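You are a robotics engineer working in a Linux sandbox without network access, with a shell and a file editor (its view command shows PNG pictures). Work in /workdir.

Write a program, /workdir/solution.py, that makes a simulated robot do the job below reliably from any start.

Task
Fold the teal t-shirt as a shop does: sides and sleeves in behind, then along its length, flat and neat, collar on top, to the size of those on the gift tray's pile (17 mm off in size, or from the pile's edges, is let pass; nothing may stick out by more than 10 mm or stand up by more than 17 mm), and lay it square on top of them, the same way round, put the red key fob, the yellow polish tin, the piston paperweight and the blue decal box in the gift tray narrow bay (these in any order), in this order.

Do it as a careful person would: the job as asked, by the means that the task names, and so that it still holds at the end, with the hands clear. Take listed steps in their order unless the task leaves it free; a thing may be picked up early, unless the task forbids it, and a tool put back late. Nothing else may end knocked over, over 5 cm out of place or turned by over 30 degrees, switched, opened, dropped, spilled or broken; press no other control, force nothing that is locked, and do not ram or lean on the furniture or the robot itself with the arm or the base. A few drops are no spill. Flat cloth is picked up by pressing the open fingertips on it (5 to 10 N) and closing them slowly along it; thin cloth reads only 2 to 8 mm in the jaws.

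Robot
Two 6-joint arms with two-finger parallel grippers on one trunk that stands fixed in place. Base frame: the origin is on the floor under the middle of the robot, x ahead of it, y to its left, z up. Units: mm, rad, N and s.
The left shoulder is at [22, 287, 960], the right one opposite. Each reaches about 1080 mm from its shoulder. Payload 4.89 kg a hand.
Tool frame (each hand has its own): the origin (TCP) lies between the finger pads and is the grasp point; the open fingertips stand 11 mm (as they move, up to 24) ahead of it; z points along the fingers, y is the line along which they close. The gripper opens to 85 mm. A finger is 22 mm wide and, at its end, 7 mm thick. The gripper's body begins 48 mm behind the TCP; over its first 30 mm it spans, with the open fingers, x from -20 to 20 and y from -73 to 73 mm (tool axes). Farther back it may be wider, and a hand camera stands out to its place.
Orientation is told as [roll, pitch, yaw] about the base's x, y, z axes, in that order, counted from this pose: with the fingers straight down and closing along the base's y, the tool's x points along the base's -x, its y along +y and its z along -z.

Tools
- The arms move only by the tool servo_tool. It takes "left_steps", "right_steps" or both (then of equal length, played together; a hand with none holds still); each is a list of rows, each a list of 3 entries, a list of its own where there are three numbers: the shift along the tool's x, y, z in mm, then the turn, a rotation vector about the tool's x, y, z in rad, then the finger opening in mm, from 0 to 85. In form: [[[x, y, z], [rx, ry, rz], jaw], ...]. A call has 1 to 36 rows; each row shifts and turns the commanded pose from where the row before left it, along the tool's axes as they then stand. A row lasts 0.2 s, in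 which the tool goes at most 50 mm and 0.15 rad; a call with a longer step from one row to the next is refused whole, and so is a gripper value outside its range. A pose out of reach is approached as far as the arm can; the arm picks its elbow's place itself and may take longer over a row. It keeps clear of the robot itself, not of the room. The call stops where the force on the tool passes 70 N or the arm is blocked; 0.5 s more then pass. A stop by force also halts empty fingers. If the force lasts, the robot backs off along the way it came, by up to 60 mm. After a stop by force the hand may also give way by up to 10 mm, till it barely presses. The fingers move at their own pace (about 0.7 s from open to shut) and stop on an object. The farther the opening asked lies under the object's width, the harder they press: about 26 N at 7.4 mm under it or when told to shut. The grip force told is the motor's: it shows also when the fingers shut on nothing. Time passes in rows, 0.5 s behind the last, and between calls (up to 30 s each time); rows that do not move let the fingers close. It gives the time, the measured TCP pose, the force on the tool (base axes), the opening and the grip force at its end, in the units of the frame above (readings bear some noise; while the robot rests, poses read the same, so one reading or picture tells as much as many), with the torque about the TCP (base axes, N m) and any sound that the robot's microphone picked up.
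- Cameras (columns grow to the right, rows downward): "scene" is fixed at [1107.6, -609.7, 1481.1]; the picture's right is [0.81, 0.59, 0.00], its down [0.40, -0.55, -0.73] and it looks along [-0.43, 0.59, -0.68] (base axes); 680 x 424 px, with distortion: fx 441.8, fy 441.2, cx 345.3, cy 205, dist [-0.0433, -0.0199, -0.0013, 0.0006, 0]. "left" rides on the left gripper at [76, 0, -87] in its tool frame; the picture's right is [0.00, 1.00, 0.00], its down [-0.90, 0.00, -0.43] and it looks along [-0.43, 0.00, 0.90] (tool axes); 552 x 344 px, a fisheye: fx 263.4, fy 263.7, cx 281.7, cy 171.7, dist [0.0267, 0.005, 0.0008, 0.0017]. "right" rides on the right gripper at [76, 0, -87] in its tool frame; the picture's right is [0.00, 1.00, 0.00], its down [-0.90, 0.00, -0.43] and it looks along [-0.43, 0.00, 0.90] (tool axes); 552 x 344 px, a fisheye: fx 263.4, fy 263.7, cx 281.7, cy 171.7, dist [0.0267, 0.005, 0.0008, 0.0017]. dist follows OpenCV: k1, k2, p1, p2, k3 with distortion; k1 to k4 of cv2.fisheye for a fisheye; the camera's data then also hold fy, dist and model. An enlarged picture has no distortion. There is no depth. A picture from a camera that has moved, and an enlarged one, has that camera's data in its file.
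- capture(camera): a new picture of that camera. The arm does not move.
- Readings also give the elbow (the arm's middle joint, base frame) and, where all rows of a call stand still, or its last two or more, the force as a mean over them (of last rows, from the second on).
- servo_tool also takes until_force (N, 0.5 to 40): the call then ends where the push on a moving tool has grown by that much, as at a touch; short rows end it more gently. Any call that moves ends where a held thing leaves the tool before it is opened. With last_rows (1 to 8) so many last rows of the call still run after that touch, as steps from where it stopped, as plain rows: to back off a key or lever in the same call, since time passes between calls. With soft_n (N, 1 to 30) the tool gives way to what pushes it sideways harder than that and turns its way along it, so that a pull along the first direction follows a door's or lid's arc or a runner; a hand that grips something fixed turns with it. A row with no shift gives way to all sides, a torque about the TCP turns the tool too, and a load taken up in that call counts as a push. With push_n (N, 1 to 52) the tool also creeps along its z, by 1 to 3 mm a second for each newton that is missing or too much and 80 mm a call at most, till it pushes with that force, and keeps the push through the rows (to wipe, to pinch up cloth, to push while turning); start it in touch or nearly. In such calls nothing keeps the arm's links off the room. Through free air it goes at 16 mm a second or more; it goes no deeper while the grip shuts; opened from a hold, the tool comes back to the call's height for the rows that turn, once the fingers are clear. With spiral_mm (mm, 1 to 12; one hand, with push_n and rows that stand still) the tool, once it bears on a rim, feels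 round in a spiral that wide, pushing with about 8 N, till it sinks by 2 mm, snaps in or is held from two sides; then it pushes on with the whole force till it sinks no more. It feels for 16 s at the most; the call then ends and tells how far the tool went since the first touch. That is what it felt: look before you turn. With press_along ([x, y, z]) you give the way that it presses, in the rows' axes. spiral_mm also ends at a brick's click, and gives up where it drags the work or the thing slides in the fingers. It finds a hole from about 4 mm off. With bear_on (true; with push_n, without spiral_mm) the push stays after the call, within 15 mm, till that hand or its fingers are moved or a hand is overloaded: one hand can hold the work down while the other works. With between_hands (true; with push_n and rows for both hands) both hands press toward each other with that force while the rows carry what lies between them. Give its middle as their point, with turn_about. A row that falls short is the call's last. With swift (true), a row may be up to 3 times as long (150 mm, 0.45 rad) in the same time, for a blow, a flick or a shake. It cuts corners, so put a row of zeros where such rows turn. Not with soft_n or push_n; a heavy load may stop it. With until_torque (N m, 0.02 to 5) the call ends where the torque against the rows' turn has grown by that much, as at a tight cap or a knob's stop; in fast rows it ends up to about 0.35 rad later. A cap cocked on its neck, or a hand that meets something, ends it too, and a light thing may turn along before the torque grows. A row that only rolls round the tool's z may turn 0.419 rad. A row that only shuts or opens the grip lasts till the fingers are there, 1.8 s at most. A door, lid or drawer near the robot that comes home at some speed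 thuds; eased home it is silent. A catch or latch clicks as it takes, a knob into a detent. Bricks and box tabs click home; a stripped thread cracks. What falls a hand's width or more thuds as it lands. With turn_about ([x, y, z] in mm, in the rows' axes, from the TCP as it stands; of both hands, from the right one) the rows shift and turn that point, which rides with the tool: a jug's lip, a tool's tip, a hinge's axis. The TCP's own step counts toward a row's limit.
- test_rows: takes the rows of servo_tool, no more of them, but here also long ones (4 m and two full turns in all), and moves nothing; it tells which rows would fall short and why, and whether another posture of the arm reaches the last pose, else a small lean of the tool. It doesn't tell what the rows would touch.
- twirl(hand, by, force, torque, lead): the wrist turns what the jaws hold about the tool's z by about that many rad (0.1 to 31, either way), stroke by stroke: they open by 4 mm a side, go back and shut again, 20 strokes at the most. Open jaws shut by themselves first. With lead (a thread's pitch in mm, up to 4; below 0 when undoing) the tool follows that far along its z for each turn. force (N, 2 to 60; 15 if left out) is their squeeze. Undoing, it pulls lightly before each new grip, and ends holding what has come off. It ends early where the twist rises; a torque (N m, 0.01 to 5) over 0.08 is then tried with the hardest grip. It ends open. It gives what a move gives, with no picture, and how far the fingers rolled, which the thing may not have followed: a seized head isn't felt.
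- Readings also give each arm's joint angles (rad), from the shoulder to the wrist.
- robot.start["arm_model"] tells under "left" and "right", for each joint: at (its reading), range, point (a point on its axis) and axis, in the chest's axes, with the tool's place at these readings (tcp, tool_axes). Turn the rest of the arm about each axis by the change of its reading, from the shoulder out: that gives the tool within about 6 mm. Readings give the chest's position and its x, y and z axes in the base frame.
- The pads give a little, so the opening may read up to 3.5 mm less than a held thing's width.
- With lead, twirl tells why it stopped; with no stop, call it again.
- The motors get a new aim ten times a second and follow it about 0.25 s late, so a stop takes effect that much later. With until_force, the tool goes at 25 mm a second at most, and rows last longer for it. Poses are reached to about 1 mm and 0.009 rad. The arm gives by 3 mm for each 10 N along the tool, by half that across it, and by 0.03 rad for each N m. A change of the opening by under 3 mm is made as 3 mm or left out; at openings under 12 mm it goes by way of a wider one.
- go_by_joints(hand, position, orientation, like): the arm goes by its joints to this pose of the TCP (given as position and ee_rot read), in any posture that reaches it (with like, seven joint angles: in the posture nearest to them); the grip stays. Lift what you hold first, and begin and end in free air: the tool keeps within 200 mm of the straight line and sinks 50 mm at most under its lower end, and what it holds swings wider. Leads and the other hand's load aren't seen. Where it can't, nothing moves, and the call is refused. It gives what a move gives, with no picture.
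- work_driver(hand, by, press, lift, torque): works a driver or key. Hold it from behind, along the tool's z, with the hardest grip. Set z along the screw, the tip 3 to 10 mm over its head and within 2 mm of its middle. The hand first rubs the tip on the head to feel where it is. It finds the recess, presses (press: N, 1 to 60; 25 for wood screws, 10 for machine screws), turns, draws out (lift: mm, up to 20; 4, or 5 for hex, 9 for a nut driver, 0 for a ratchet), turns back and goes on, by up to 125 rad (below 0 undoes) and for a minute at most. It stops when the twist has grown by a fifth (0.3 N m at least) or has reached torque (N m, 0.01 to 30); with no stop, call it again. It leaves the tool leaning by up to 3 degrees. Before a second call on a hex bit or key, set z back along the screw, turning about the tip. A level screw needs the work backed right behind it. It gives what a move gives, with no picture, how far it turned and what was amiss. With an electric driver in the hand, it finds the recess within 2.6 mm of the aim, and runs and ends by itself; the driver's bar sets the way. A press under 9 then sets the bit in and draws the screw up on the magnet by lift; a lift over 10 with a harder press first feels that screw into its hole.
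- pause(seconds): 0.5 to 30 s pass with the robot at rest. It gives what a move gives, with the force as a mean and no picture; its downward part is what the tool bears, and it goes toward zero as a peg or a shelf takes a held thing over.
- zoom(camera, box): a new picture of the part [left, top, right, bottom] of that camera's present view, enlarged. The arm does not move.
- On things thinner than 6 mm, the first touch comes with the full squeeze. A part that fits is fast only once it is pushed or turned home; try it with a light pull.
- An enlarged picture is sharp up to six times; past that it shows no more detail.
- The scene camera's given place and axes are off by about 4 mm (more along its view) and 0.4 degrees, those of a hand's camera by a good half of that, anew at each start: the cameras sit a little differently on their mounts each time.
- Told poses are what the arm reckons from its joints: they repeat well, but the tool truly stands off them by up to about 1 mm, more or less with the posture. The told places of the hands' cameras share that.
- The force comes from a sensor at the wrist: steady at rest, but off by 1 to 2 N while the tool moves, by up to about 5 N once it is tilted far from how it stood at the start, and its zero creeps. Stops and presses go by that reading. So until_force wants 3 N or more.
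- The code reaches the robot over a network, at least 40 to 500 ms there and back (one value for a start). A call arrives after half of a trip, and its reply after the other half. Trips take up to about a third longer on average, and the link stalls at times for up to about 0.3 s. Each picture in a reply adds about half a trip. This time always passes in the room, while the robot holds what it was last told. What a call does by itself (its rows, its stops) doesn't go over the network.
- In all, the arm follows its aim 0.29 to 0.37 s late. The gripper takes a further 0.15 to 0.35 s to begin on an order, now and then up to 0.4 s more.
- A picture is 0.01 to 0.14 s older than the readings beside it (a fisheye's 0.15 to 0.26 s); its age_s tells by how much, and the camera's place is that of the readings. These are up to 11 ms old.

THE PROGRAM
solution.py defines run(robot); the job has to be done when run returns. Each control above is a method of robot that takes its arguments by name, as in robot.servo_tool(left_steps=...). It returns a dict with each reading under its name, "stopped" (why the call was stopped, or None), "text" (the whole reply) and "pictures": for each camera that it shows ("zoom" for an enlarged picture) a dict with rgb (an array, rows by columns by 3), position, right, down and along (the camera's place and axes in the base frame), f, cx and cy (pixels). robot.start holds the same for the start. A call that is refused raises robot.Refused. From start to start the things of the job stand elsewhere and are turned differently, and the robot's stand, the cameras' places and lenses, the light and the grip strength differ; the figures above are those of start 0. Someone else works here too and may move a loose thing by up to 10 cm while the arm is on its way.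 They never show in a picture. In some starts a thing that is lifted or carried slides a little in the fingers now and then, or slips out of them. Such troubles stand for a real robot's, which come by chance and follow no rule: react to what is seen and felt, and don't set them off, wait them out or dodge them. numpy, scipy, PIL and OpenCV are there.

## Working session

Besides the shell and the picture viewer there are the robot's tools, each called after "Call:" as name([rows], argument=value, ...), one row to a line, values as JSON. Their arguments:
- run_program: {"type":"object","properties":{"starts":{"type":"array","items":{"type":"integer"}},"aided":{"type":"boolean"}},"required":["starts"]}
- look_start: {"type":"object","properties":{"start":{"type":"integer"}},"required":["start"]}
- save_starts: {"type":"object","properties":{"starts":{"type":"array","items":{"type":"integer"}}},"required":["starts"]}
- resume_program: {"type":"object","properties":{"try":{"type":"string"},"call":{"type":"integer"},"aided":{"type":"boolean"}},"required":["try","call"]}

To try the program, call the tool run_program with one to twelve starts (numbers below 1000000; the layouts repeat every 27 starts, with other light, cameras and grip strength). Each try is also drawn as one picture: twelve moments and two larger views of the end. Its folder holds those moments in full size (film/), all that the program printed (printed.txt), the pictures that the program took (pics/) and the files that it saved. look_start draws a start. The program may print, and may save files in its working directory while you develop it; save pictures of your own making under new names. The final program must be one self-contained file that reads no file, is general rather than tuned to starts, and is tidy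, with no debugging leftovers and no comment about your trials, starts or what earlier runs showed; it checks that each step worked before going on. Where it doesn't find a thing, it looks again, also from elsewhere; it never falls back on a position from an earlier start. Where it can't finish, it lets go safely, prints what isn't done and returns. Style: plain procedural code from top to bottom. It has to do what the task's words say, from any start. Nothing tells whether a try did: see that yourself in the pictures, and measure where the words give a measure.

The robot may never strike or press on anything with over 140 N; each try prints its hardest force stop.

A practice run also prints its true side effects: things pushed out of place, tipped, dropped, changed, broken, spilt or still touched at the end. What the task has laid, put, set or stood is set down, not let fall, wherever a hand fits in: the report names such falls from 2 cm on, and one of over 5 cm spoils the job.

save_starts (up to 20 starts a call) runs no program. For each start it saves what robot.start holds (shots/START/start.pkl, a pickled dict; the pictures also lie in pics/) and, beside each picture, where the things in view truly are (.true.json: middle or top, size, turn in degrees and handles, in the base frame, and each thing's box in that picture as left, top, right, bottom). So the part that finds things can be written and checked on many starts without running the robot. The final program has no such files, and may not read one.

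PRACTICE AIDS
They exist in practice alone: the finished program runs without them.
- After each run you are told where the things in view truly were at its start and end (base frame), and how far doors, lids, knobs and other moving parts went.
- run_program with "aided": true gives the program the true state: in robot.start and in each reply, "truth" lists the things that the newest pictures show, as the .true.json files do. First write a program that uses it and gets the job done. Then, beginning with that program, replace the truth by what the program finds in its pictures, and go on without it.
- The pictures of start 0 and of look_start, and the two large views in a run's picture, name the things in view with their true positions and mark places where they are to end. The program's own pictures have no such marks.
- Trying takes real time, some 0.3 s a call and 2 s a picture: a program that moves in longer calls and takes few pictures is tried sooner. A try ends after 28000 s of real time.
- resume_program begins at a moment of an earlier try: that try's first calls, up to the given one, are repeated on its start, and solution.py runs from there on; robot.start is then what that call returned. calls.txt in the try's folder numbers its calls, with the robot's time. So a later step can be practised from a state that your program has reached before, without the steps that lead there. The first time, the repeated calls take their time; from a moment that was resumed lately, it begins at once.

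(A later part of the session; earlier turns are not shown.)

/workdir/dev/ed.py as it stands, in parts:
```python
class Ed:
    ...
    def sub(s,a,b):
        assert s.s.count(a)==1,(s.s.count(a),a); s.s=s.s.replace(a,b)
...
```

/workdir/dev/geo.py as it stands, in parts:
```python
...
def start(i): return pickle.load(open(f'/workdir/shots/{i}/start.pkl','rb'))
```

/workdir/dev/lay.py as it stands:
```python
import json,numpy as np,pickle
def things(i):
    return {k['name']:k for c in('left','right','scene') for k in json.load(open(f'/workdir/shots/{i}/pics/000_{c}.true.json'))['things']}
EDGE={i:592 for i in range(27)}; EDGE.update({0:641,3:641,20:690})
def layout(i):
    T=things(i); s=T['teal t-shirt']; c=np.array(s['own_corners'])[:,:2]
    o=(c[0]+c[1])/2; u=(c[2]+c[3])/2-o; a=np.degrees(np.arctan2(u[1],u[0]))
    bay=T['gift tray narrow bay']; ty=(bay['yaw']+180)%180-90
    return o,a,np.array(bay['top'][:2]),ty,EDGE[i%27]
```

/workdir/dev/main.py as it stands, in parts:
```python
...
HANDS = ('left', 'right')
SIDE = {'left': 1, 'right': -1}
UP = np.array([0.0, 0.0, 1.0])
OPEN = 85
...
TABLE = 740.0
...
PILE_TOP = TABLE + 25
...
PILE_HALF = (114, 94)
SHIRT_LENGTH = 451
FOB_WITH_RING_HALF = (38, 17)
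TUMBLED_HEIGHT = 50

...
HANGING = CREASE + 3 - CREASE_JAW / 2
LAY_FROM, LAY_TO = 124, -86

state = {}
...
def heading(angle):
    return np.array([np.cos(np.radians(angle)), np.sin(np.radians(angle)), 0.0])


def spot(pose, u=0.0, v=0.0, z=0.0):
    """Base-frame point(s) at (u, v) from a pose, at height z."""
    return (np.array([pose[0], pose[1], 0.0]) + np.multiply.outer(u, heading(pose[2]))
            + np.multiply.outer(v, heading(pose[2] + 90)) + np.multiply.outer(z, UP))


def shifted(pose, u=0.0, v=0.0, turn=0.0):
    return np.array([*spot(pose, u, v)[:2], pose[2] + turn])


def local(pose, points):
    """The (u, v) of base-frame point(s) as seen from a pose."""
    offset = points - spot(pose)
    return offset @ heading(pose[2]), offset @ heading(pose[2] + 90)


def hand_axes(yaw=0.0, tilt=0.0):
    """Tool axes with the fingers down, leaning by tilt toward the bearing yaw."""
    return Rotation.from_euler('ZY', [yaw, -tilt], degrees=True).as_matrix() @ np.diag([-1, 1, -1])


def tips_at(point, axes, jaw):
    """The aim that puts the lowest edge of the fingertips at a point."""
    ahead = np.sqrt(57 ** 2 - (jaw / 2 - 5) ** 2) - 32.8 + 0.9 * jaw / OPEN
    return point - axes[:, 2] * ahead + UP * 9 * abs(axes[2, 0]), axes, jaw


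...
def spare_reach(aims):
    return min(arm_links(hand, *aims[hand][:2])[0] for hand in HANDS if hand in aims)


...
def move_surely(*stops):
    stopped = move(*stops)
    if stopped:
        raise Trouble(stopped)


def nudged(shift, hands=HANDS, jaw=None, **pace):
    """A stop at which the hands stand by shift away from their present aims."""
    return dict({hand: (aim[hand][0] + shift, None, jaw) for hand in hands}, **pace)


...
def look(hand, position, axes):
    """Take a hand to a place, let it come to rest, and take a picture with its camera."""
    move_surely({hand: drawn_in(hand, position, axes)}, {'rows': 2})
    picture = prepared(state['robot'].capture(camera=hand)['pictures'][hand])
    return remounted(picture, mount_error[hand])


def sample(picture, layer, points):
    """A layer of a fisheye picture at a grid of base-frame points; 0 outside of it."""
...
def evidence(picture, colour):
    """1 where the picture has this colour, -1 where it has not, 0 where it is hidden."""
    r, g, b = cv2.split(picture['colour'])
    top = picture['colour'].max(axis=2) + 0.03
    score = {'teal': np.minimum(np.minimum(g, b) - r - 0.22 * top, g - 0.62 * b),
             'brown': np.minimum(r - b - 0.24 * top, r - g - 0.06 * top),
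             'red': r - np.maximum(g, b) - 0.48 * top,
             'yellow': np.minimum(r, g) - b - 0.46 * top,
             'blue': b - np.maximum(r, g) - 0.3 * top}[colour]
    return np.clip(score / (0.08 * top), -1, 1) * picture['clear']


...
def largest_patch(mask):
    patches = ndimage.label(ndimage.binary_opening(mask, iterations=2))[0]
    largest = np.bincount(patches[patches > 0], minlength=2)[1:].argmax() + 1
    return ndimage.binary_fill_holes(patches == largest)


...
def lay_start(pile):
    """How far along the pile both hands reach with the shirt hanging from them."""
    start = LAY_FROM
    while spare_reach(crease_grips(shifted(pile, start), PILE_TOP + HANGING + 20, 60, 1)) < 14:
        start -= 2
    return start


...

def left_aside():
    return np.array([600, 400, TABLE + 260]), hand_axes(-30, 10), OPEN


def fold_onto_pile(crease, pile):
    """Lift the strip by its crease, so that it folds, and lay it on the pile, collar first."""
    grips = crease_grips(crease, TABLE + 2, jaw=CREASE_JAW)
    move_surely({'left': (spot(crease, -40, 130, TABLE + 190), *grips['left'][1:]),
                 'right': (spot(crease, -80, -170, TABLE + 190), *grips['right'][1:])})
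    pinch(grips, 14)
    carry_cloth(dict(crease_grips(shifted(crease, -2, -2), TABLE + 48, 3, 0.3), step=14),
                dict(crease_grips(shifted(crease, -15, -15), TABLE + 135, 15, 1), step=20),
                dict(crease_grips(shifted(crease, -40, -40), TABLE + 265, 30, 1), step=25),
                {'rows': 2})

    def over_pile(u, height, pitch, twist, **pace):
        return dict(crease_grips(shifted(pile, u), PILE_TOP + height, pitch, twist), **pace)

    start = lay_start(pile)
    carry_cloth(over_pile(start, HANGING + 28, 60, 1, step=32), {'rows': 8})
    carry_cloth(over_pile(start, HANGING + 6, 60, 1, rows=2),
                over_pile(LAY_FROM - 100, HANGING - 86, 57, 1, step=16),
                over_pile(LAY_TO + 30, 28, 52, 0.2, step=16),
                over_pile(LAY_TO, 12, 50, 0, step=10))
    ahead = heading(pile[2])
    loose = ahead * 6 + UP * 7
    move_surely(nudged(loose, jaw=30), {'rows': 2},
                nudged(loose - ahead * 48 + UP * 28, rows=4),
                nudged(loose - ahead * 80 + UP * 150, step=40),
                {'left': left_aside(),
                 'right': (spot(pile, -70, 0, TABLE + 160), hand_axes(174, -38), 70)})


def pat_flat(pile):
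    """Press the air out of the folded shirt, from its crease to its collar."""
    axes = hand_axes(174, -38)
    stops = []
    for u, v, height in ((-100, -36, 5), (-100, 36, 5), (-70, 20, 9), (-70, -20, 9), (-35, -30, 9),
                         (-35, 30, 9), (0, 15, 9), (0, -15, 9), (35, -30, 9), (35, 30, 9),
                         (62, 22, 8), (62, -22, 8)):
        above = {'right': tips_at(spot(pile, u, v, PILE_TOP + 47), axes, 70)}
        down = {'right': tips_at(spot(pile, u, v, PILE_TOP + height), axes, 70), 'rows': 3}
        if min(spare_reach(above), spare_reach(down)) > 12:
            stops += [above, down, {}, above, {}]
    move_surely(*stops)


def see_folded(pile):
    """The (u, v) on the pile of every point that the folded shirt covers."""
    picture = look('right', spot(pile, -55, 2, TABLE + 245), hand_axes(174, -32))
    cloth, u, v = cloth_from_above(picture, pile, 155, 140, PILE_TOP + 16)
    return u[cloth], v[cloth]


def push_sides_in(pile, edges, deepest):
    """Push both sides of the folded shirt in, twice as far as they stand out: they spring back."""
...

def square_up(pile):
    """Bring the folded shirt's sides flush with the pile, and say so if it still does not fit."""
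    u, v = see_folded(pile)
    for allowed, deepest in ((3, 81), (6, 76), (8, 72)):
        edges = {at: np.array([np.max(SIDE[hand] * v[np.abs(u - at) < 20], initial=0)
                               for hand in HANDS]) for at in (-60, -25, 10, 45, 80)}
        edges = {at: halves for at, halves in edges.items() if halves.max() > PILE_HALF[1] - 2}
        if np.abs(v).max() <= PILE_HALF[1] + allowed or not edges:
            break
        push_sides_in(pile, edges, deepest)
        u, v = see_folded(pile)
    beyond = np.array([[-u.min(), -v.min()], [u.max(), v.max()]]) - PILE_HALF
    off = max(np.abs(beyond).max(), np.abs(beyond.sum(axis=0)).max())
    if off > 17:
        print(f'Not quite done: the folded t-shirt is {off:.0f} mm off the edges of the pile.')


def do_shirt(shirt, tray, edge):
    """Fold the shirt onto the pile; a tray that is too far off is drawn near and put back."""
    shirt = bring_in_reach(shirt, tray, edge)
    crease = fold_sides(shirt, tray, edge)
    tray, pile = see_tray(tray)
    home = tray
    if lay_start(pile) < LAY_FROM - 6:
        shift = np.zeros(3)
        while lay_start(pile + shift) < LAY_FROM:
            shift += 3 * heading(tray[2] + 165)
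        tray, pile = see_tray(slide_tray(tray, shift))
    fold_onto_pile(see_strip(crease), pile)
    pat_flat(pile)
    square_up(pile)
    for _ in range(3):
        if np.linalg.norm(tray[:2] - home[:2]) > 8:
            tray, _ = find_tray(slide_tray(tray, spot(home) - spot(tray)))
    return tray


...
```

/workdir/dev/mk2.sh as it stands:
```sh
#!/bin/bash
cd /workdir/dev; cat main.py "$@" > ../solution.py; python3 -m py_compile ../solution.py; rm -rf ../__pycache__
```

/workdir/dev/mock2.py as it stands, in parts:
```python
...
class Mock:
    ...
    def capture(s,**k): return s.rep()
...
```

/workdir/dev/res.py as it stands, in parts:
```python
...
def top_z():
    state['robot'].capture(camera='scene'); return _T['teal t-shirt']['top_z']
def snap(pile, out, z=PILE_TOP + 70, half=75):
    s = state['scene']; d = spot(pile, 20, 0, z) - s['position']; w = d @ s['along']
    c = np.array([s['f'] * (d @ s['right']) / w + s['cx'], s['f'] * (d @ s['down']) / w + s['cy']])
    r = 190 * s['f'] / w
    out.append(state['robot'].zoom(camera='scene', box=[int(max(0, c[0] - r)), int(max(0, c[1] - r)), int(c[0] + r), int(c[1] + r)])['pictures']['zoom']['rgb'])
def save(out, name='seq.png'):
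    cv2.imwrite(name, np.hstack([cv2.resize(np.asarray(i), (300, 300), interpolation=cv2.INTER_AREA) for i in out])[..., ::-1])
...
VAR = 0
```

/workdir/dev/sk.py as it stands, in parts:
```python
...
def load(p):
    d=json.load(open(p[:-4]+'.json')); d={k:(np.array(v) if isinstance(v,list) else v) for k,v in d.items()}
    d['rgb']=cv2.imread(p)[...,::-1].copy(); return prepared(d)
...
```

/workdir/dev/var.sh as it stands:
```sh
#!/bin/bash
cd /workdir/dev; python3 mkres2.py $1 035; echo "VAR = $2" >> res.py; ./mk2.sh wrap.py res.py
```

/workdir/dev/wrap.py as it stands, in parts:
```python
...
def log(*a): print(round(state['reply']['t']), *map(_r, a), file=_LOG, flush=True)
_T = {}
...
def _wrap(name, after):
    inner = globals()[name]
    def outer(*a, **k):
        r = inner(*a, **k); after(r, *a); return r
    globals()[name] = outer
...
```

View /workdir/dev/o.png

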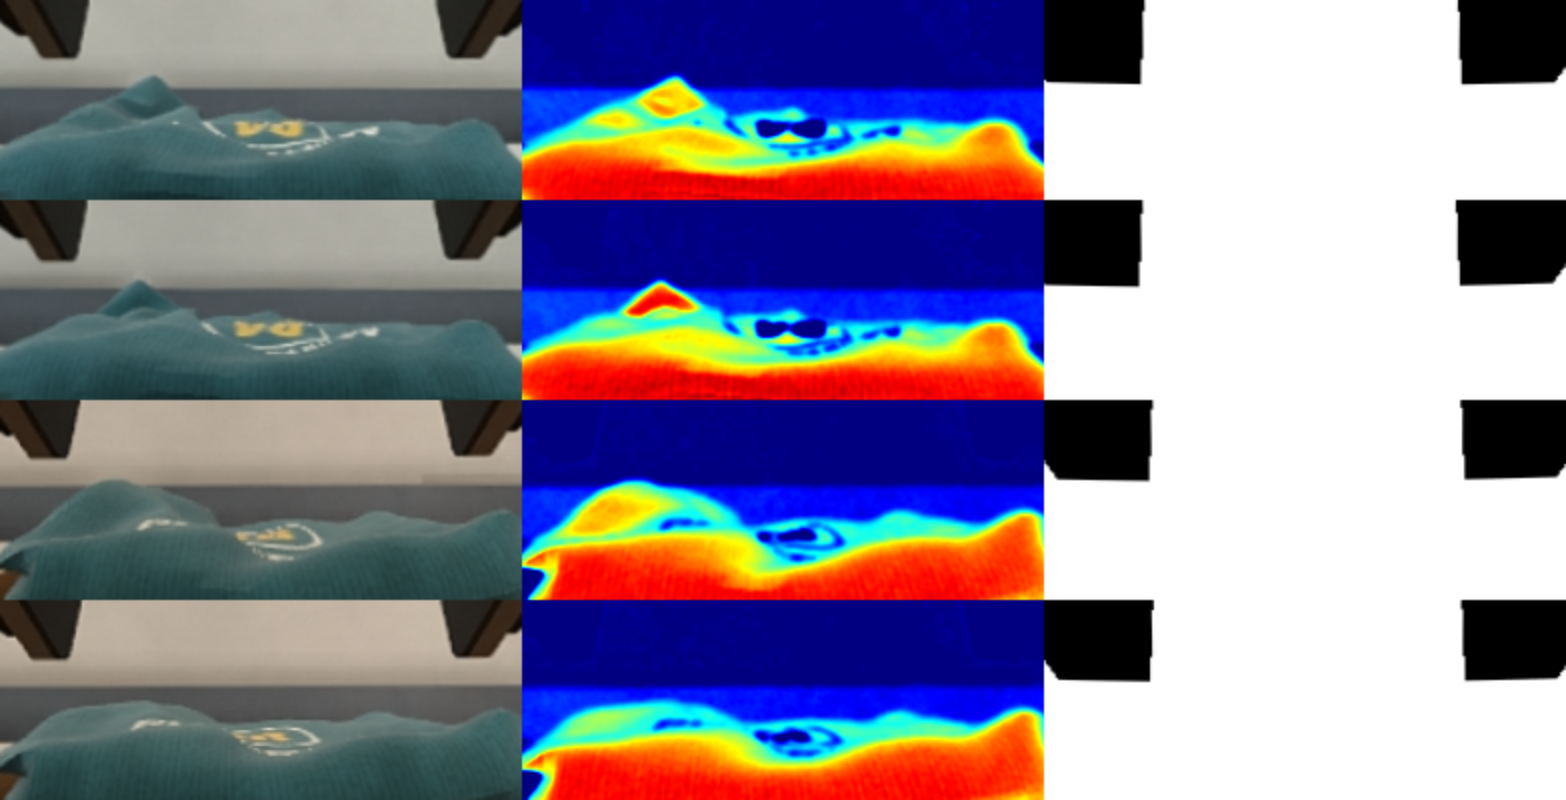

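```bash
cd /workdir/dev; cat mock2.py; cat > rp.py <<'E'
import pickle, json, glob, numpy as np
exec(open('main.py').read())
rows=[]
for k in range(27):
    f=glob.glob(f'../shots/{k}/**/*scene*.true.json',recursive=True)
    t=json.load(open(f[0])); t=t['things'] if isinstance(t,dict) else t
    b=[x for x in t if x['name']=='gift tray narrow bay'][0]
    tray=shifted((*b['top'][:2],(b['yaw']+180)%180-90),155); pile=shifted(tray,43)
    out=[k,*np.round(pile).astype(int)]
    for LF in (124,118):
        LAY_FROM=LF; shift=np.zeros(3)
        if lay_start(pile)<LAY_FROM-6:
            while lay_start(pile+shift)<LAY_FROM: shift+=3*heading(tray[2]+165)
        p=pile+shift; out+=['|',int(np.linalg.norm(shift))]
    for yaw,tilt in((174,-38),(174,-55),(174,-62),(190,-55)):
        out.append(int(min(spare_reach({'right':tips_at(spot(p,95,v,PILE_TOP+h),hand_axes(yaw,tilt),24)}) for v in(-75,75) for h in (8,60))))
    print(*out)
E
python3 rp.py; python3 - <<'E'
import pickle
s=pickle.load(open('/workdir/shots/0/start.pkl','rb'))
for h in ('left','right'): print([j['range'] for j in s['arm_model'][h]['joints']] if 'joints' in s['arm_model'][h] else s['arm_model'][h])
E
```

```text
import sys,pickle,numpy as np
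from scipy.spatial.transform import Rotation as Rot
from lay import layout,things
import main as M
D=np.diag([-1.,1,-1])
class Mock:
    class Refused(Exception): pass
    def __init__(s,i):
        s.start=pickle.load(open(f'/workdir/shots/{i}/start.pkl','rb')); s.t=0; s.n=0; s.worst=[]; s.held=None; s.notes=[]
        s.st={h:[np.array(s.start[h+'_position']),Rot.from_euler('xyz',s.start[h+'_ee_rot']).as_matrix()@D,85] for h in M.HANDS}
        o,a,B,ty,s.E=layout(i); T=things(i)
        s.P={'t-shirt':np.array([*o,a]),'gift tray':M.shifted((*B,ty),155)}
        for n in M.SMALL_THINGS: s.P[n]=np.array([*T[n]['centre'][:2],(T[n]['yaw']+180)%180-90])
    def rep(s,stop=None):
        r=dict(t=s.t,stopped=stop,text='',pictures=s.start['pictures'])
        for h,(p,R,j) in s.st.items():
            r[h+'_position']=p.round(1).tolist(); r[h+'_ee_rot']=Rot.from_matrix(R@D.T).as_euler('xyz').tolist()
            r[h+'_contact_force']=[0,0,0]; r[h+'_finger_gap']=34 if j==11 else max(j,4); r[h+'_finger_force']=20*(j==11)
        return r
    def capture(s,**k): return s.rep()
    zoom=pause=capture
    def servo_tool(s,left_steps=None,right_steps=None,until_force=None,**k):
        st={'left':left_steps,'right':right_steps}; s.n+=1; m=[999,999,999]; stop=None; yw=0
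        for i in range(len(left_steps or right_steps)):
            for h in st:
                if st[h]:
                    d,w,j=st[h][i]; assert np.linalg.norm(d)<=50.01 and np.linalg.norm(w)<=.1501 and 0<=j<=85,(d,w,j)
                    p,R,_=s.st[h]; s.st[h]=[p+R@d,R@Rot.from_rotvec(w).as_matrix(),j]
                    if until_force and (p+R@d-M.tips_at(np.zeros(3),R,j)[0])[2]<(749 if j==11 else 743): stop='touch'
            s.t+=.2
            m=np.minimum(m,[M.spare_reach({h:s.st[h]}) for h in st]+[M.arm_gap(s.st)])
            if stop: break
        f=sys._getframe(); names=[]
        while f: names.append(f.f_code.co_name); f=f.f_back
        s.t+=.7; s.worst.append(('/'.join([n for n in names if n not in('servo_tool','move','move_surely','carry_cloth','f')][:2]),*np.round(m).astype(int).tolist()))
        return s.rep(stop)
def find(picture,name,near,radius,turn=None):
    if name=='pile': return M.shifted(m.P['gift tray'],43)
    return m.P[name].copy()
M.find=find; M.match_thing=lambda *a:(find(*a),1); M.table_edge=lambda *a:m.E+2
M.prepared=lambda p:p; M.remounted=lambda p,e:p
M.trace_rim=lambda *a:(0,0,0,0)
class O: least_squares=staticmethod(lambda *a:type('F',(),dict(fun=np.zeros(9),x=np.zeros(10))))
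M.optimize=O
def wrap(name,after):
    g=getattr(M,name)
    def f(*a,**k): r=g(*a,**k); return after(r,*a)
    setattr(M,name,f)
def dragged(r,*a):
    if len(r[0])>=4: m.P['t-shirt']=r[1]
    return r
wrap('plan_drag',dragged)
def slid(r,tray,shift,*a):
    m.P['gift tray']=r; m.notes.append(('slide',np.round(shift[:2]).tolist()))
    gap=min(np.maximum(np.abs(M.local(r,M.edge_of(m.P[n],M.LOOKS[n][1]))[0])-202,np.abs(M.local(r,M.edge_of(m.P[n],M.LOOKS[n][1]))[1])-140).min() for n in M.SMALL_THINGS)
    m.notes.append(('itemgap',round(gap),'edge',round(M.edge_of(r,M.oblong(202,140))[:,0].min()-m.E))); return r
wrap('slide_tray',slid)
def gr(r,thing,*a): name=[n for n in M.SMALL_THINGS if np.allclose(m.P[n],thing['pose'])][0]; m.notes.append((name[:3],round(r['grip'][2]),round(r['slot'][2]),round(M.local(m.P['gift tray'],M.spot(r['slot']))[1]),r['tilt'],round(r['room']),round(r['width']))); m.P[name]=r['slot']; return r
wrap('plan_grip',gr)
def see_strip(crease):
    M.look('left',M.spot(crease,z=M.TABLE+320),M.hand_axes(crease[2])); return crease
M.see_strip=see_strip
U,V=np.meshgrid(np.arange(-114,115),np.arange(-108,109),indexing='ij')
M.cloth_from_above=lambda *a:(np.ones(U.shape,bool),U,V)
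if __name__=='__main__':
  for i in sys.argv[1:]:
    m=Mock(int(i)); M.run(m)
    print(i,'t',round(m.t),'calls',m.n,[w for w in m.worst if min(w[1:3])<13 or w[3]<30],m.notes)
0 940 -59 -6 | 21 | 18 -11 6 4 29
1 889 -106 3 | 0 | 0 47 65 62 87
2 941 -106 -3 | 33 | 26 17 36 34 58
3 1005 -106 -3 | 93 | 87 2 21 19 43
4 961 -47 -5 | 35 | 29 -27 -9 -11 13
5 896 -101 2 | 0 | 0 38 56 54 78
6 961 61 0 | 33 | 27 -84 -68 -71 -40
7 939 -51 0 | 0 | 0 -24 -6 -8 16
8 889 -1 0 | 0 | 0 -7 8 6 35
9 950 -77 0 | 21 | 18 -8 9 7 32
10 921 -160 0 | 30 | 24 58 77 76 98
11 950 -34 4 | 0 | 0 -40 -22 -24 1
12 938 -106 5 | 9 | 0 3 22 20 44
13 966 -163 -7 | 86 | 83 56 75 73 95
14 893 -37 -4 | 0 | 0 8 25 22 49
15 937 -48 -6 | 15 | 9 -20 -2 -3 21
16 899 -39 7 | 0 | 0 7 24 21 49
17 974 -53 0 | 36 | 30 -32 -14 -16 8
18 910 -94 3 | 0 | 0 22 40 38 63
19 868 -82 0 | 0 | 0 53 70 67 94
20 992 -43 6 | 47 | 41 -39 -21 -23 2
21 917 -53 0 | 0 | 0 -4 13 11 37
22 939 -72 -7 | 26 | 23 0 17 15 40
23 889 13 -3 | 0 | 0 -14 1 -1 27
24 872 -52 -4 | 0 | 0 33 50 48 75
25 946 -39 -2 | 12 | 0 -37 -19 -21 4
26 872 -48 0 | 0 | 0 32 48 46 74
{'at': [0.27559, 0.12479, 0.0, 1.62647, 1.75109, 1.57097, 0.27524], 'range': [[-2.96706, 2.96706], [-1.65806, 1.95477], [0.0, 0.0], [0.03491, 2.86234], [-1.15192, 4.76475], [-2.96706, 2.96706], [-3.05433, 3.05433]], 'point': [[60.0, 420.0, 0.0], [22.5, 287.2, 0.0], [22.5, 287.2, 0.0], [109.0, 398.9, 421.7], [480.1, 293.9, 351.3], [445.6, 171.7, 351.3], [541.8, 144.5, 251.3]], 'axis': [[0.0, 0.0, -1.0], [0.2721, 0.9623, 0.0], [0.0, 0.0, 0.0], [0.2721, 0.9623, 0.0], [-0.2721, -0.9623, 0.0], [0.9623, -0.2721, -0.0002], [0.0002, -0.0002, 1.0]], 'slides': [False, False, False, False, False, False, False], 'tcp': [541.7, 144.6, 109.2], 'tool_axes': [[-1.0, 0.0003, 0.0002], [0.0003, 1.0, 0.0002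], [-0.0002, 0.0002, -1.0]]}
{'at': [-0.12968, -0.02758, 0.0, 1.86087, 1.83207, 1.56957, -0.1302], 'range': [[-2.96706, 2.96706], [-1.65806, 1.95477], [0.0, 0.0], [0.03491, 2.86234], [-1.15192, 4.76475], [-2.96706, 2.96706], [-3.05433, 3.05433]], 'point': [[60.0, -420.0, 0.0], [77.9, -283.2, 0.0], [77.9, -283.2, 0.0], [49.3, -411.5, 424.8], [424.7, -460.5, 323.1], [441.1, -334.6, 323.1], [540.2, -347.4, 223.0]], 'axis': [[0.0, 0.0, 1.0], [0.1294, 0.9916, 0.0], [0.0, 0.0, 0.0], [0.1294, 0.9916, 0.0], [-0.1294, -0.9916, 0.0], [-0.9916, 0.1294, 0.0012], [-0.001, 0.0014, -1.0]], 'slides': [False, False, False, False, False, False, False], 'tcp': [540.0, -347.2, 80.9], 'tool_axes': [[-1.0, -0.0004, 0.001], [-0.0004, 1.0, 0.0014], [-0.001, 0.0014, -1.0]]}
```

```bash
cd /workdir/dev; cat > body_h.py <<'E'
def skyline(pile, out):
    axes = hand_axes(pile[2], 60)
    move_surely({'right': (spot(pile, -150, 0, TABLE + 190), hand_axes(pile[2] + 60, 20), OPEN)}, {'right': (spot(pile, -150, 0, TABLE + 150), axes, OPEN)})
    p = look('right', spot(pile, -150, 0, TABLE + 80), axes)
    move_surely(nudged(UP * 90, ['right']))
    v, z = np.meshgrid(np.arange(130, -131, -1), np.arange(TABLE + 110, TABLE + 10, -1))
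    pts = spot(pile, 0 * v, v, z)
    r, g, b = cv2.split(p['colour'])
    teal = largest_patch(sample(p, (1.4 * g - r - 0.5 * b) * p['clear'], pts) > 0)
    tops = np.where(teal, z, 0).max(axis=0)
    at = v[0, tops == tops.max()].mean()
    print('sky', tops.max(), 'at', at, 'cam', np.round(p['position'][2]), tops[30:-30:20], 'true', top_z())
    im = sample(p, np.asarray(p['rgb']), pts); out.append(np.pad(im, ((80, 81), (0, 0), (0, 0))))
    return tops.max(), at, local(pile, p['position'])
def body(tray, pile, crease):
    out = []
    def top():
        move_surely({'right': (spot(pile, -70, 0, TABLE + 200), hand_axes(90, 0), 70)})
        u, v = see_folded(pile); print('   v', v.min(), v.max(), 'u', u.min(), u.max(), 'top', top_z()); snap(pile, out)
    for _ in range(2):
        h, at, eye = skyline(pile, out)
        axes = hand_axes(-174, -50)
        move_surely({'right': (np.array([600, -400, TABLE + 260]), hand_axes(30, 10), OPEN), 'left': (spot(pile, -70, 200, TABLE + 200), hand_axes(-90, 0), 24)}, {'left': (spot(pile, -70, 60, TABLE + 160), axes, 24)})
        stops = []
        for u in VAR:
            vv = np.clip(eye[1] + (at - eye[1]) * (1 - u / eye[0]), -78, 78)
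            above = {'left': tips_at(spot(pile, u, vv, PILE_TOP + 62), axes, 24)}
            down = {'left': tips_at(spot(pile, u, vv, PILE_TOP + 8), axes, 24), 'rows': 3}
            print(u, round(vv), round(min(spare_reach(above), spare_reach(down))), end='; ')
            if min(spare_reach(above), spare_reach(down)) > 12: stops += [above, down, {}, above, {}]
        move_surely(*stops); move_surely({'left': (spot(pile, -70, 200, TABLE + 200), hand_axes(-90, 0), 24)}, {'left': left_aside()}); top()
    skyline(pile, out); save(out)
E
./var.sh body_h.py "(-40,-5,30,55,75,95)"
```

```text
(no output)
```

Call:
resume_program(try="035_start4037", call=57, aided=true)

```text
start 4037: the program ran to its end; ended at 256 s after 35 calls; force stops 0; side effects: none; picture: runs/055_start4037/film.png
truly, at the start (base frame, mm): teal t-shirt middle [886.0, 397.0, 742.0], its own corners (two of the hem, then the upper outer ends) [[669.0, 583.0, 742.0], [640.0, 252.0, 742.0], [977.0, 136.0, 743.0], [1022.0, 638.0, 743.0]], the middle of its top edge [1087.0, 379.0, 742.0], 100% lying open; red key fob middle [822.0, -276.0, 748.0], turned -91.0 degrees; gift tray narrow bay top [695.0, -23.0, 744.0], turned -94.0 degrees; yellow polish tin middle [694.0, -374.0, 751.0], turned -166.0 degrees; piston paperweight middle [733.0, -293.0, 759.0], turned -141.0 degrees; blue decal box middle [827.0, -349.0, 750.0], turned 123.0 degrees
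truly, at the end (base frame, mm): teal t-shirt middle [891.0, -32.0, 776.0], its own corners (two of the hem, then the upper outer ends) [[968.0, -35.0, 771.0], [973.0, -61.0, 776.0], [948.0, 7.0, 780.0], [968.0, -41.0, 771.0]], the middle of its top edge [1006.0, -49.0, 765.0], 30% lying open; red key fob middle [822.0, -276.0, 748.0], turned -91.0 degrees; gift tray narrow bay top [695.0, -23.0, 744.0], turned -94.0 degrees; yellow polish tin middle [694.0, -374.0, 751.0], turned -166.0 degrees; piston paperweight middle [733.0, -293.0, 759.0], turned -141.0 degrees; blue decal box middle [827.0, -349.0, 750.0], turned 123.0 degrees; gift tray middle [850.0, -34.0, 751.0], turned -94.0 degrees; folded teal t-shirt middle [893.0, -35.0, 754.0], turned -94.0 degrees
sky 811.0 at 53.5 cam 799.0 [792. 800. 809. 800. 792. 794. 785. 789. 788. 789. 792.] true 816.0
-40 46 160; -5 53 132; 30 59 104; 55 64 84; 75 68 68; 95 72 51;    v -94 104 u -113 116 top 794.0
sky 795.0 at 68.5 cam 799.0 [791. 793. 793. 791. 792. 785. 785. 788. 787. 789. 793.] true 794.0
-40 58 166; -5 67 139; 30 76 112; 55 78 90; 75 78 72; 95 78 53;    v -94 107 u -112 116 top 794.0
sky 794.0 at -59.13333333333333 cam 798.0 [789. 791. 791. 791. 792. 793. 785. 788. 786. 788. 793.] true 794.0
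```

```bash
cd /workdir/dev; cp main.py main_054.py; cat ed.py; cat > e40.py <<'E'
from ed import Ed
e=Ed()
e.sub("LAY_FROM, LAY_TO = 124, -86","LAY_FROM, LAY_TO = 120, -86")
e.sub("""             'brown': np.minimum(r - b""","""             'teal edge on': 1.4 * g - r - 0.5 * b,
             'brown': np.minimum(r - b""")
e.sub('''def left_aside():
    return np.array([600, 400, TABLE + 260]), hand_axes(-30, 10), OPEN
''','''def aside(hand):
    return np.array([600, 400 * SIDE[hand], TABLE + 260]), hand_axes(-30 * SIDE[hand], 10), OPEN


def half_turned(hand, pile):
    """Where a hand passes between leaning forward and leaning back, camera up, over the pile."""
    return spot(pile, -150, 90 * SIDE[hand], TABLE + 200), hand_axes(-90 * SIDE[hand]), OPEN
''')
s=open('main.py').read()
e.sub('''                nudged(loose - ahead * 80 + UP * 150, step=40),
                {'left': left_aside(),
                 'right': (spot(pile, -70, 0, TABLE + 160), hand_axes(174, -38), 70)})
''','''                nudged(loose - ahead * 80 + UP * 150, step=40),
                {'left': aside('left'), 'right': half_turned('right', pile)})
''')
old=s[s.index('def pat_flat(pile):'):s.index('def see_folded(pile):')]
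e.sub(old,'''def pat(hand, pile, places, jaw, tilt):
    """Pat the folded shirt down to each (u, v, height) that the hand reaches."""
    axes = hand_axes(-174 * SIDE[hand], -tilt)
    stops = [{other: half_turned(hand, pile) if other == hand else aside(other) for other in HANDS},
             {hand: (spot(pile, -70, 0, TABLE + 160), axes, jaw)}]
    for u, v, height in places:
        above = {hand: tips_at(spot(pile, u, v, PILE_TOP + 55), axes, jaw)}
        down = {hand: tips_at(spot(pile, u, v, PILE_TOP + height), axes, jaw), 'rows': 3}
        if min(spare_reach(above), spare_reach(down)) > 12:
            stops += [above, down, {}, above, {}]
    move_surely(*stops, stops[1], stops[0], {'left': aside('left')})


def pat_flat(pile):
    """Press the air out of the folded shirt, from its crease to its collar."""
    pat('right', pile, [(-100, -36, 5), (-100, 36, 5), (-70, 20, 9), (-70, -20, 9), (-35, -30, 9),
                        (-35, 30, 9), (0, 15, 9), (0, -15, 9), (35, -30, 9), (35, 30, 9),
                        (62, 22, 8), (62, -22, 8)], 70, 38)


def see_skyline(pile):
    """Look level over the folded shirt: its height, and places on the line of sight to its peak."""
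    axes = hand_axes(pile[2], 60)
    way = [{'right': half_turned('right', pile)},
           {'right': (spot(pile, -150, 0, TABLE + 160), axes)}]
    move_surely(*way)
    picture = look('right', spot(pile, -150, 0, TABLE + 80), axes)
    move_surely(*way[::-1])
    v, height = np.meshgrid(np.arange(-130, 131), np.arange(-15, 85))
    view = sample(picture, evidence(picture, 'teal edge on'), spot(pile, 0, v, PILE_TOP + height))
    skyline = np.where(largest_patch(view > 0), height, 0).max(axis=0)
    peak = v[0, ndimage.uniform_filter1d(np.float32(skyline), 7).argmax()]
    eye_u, eye_v = local(pile, picture['position'])
    return skyline.max(), [(u, np.clip(peak + (eye_v - peak) * u / eye_u, -72, 72), 8)
                           for u in (-75, -40, -5, 30, 55, 75, 95)]


''')
e.sub("{'left': left_aside()})","{'left': aside('left')})")
old=s[s.index('def square_up(pile):'):s.index('def do_shirt(')]
e.sub(old,'''def neaten(pile):
    """Make the folded shirt flat and flush with the pile, and say so if it still does not fit."""
    u, v = see_folded(pile)
    for wider, deepest, higher in ((3, 81, 32), (6, 76, 34), (8, 72, 36), (12, 72, 38)):
        edges = {at: np.array([np.max(SIDE[hand] * v[np.abs(u - at) < 20], initial=0)
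                               for hand in HANDS]) for at in (-60, -25, 10, 45, 80)}
        edges = {at: halves for at, halves in edges.items() if halves.max() > PILE_HALF[1] - 2}
        wide = edges and np.abs(v).max() > PILE_HALF[1] + wider
        if wide:
            push_sides_in(pile, edges, deepest)
        height, places = see_skyline(pile)
        if height > higher:
            pat('left' if places[2][1] > 0 else 'right', pile, places, 24, 50)
        elif not wide:
            break
        u, v = see_folded(pile)
    else:
        height, _ = see_skyline(pile)
    beyond = np.array([[-u.min(), -v.min()], [u.max(), v.max()]]) - PILE_HALF
    off = max(np.abs(beyond).max(), np.abs(beyond.sum(axis=0)).max())
    if off > 17:
        print(f'Not quite done: the folded t-shirt is {off:.0f} mm off the edges of the pile.')
    if height > FOLDED_HEIGHT + 17:
        print(f'Not quite done: the folded t-shirt stands up by {height - FOLDED_HEIGHT} mm.')


''')
e.sub("    square_up(pile)\n","    neaten(pile)\n")
e.sub("SHIRT_LENGTH = 451\n","SHIRT_LENGTH = 451\nFOLDED_HEIGHT = 23\n")
e.save()
E
PYTHONPATH=. python3 e40.py; cat >> wrap.py <<'E'
_wrap('see_skyline', lambda r, *a: (state['robot'].capture(camera='scene') if state['robot'].start.get('truth') else 0, log('skyline', int(r[0]) + PILE_TOP, 'at', r[1][2][1], 'true', _T.get('teal t-shirt', {}).get('top_z'), 'call', state['robot'].n)))
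_wrap('pat', lambda r, hand, *a: log('pat', hand, 'call', state['robot'].n))
_wrap('push_sides_in', lambda r, *a: log('push_sides_in', 'call', state['robot'].n))
E
python3 - <<'E'
s=open('mock2.py').read()
s=s.replace("if __name__","""_sky=M.see_skyline; M.evidence=lambda *a:0; M.sample=lambda p,l,pts:np.ones(pts.shape[:2])
_n=[0]
def sky(pile):
    _sky(pile); _n[0]+=1; s=(-1)**_n[0]
    return 50,[(u,72*s if _n[0]%4<2 else 2*s,8) for u in (-75,-40,-5,30,55,75,95)]
M.see_skyline=sky
if __name__""")
open('mock2.py','w').write(s)
E
python3 mock2.py $(seq 0 26) | grep -v "^Not quite" | sed 's/\[(.\(slide\|pis\).*//'
```

```text
class Ed:
    def __init__(s,p='/workdir/dev/main.py'): s.p=p; s.s=open(p).read()
    def sub(s,a,b):
        assert s.s.count(a)==1,(s.s.count(a),a); s.s=s.s.replace(a,b)
    def between(s,a,b,new):
        assert s.s.count(a)==1,(s.s.count(a),a)
        i=s.s.index(a); j=s.s.index(b,i+1); s.s=s.s[:i]+new+s.s[j:]
    def save(s): compile(s.s,'m','exec'); open(s.p,'w').write(s.s)
0 t 462 calls 134 [] 
1 t 435 calls 124 [] 
2 t 457 calls 134 [] 
3 t 458 calls 134 [] 
4 t 456 calls 134 [] 
5 t 436 calls 124 [] 
6 t 449 calls 132 [] 
7 t 434 calls 124 [] 
8 t 440 calls 124 [] 
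9 t 454 calls 134 [] 
10 t 458 calls 133 [] 
11 t 432 calls 123 [] 
12 t 429 calls 123 [] 
13 t 461 calls 134 [] 
14 t 442 calls 124 [] 
15 t 460 calls 134 [] 
16 t 437 calls 124 [] 
17 t 456 calls 134 [] 
18 t 437 calls 124 [] 
19 t 439 calls 124 [] 
20 t 456 calls 133 [] 
21 t 438 calls 124 [] 
22 t 455 calls 134 [] 
23 t 440 calls 124 [] 
24 t 441 calls 124 [] 
25 t 438 calls 124 [('pat/neaten', 12, 348, 258)] 
26 t 436 calls 124 [] 
```

```bash
cd /workdir/dev; ./mk2.sh wrap.py; cat dg.py; python3 -c "print([(s,s%27) for s in range(5000,5027)])"
```

```text
import sys,glob,re
import numpy as np
for d in sorted(glob.glob(f'/workdir/runs/{sys.argv[1]}_start*'),key=lambda d:int(d.split('start')[1])):
    L=open(d+'/log.txt').read().split('\n'); C=[l for l in L if ' cloth u' in l]
    top=[re.search(r"'top_z': ([\d.]+)",l) for l in L if ' check_shirt' in l]
    picks=[l.split()[2][0] for l in L if ' pick_up' in l]; low=[round(float(l.split()[2])) for l in L if ' carry_and_lower' in l]
    print(d.split('start')[1],'strip',' '.join(C[0].split()[9:]) if C else '','| pack',' '.join(C[-1].split()[3:8]).replace('.0','') if C else '',' '.join(C[-1].split()[9:]) if C else '','top',[t and t[1] for t in top],''.join(picks),low,[l[:70] for l in L if 'STOP' in l or 'SOUND' in l or 'Trace' in l],open(d+'/printed.txt').read()[:200])
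[(5000, 5), (5001, 6), (5002, 7), (5003, 8), (5004, 9), (5005, 10), (5006, 11), (5007, 12), (5008, 13), (5009, 14), (5010, 15), (5011, 16), (5012, 17), (5013, 18), (5014, 19), (5015, 20), (5016, 21), (5017, 22), (5018, 23), (5019, 24), (5020, 25), (5021, 26), (5022, 0), (5023, 1), (5024, 2), (5025, 3), (5026, 4)]
```

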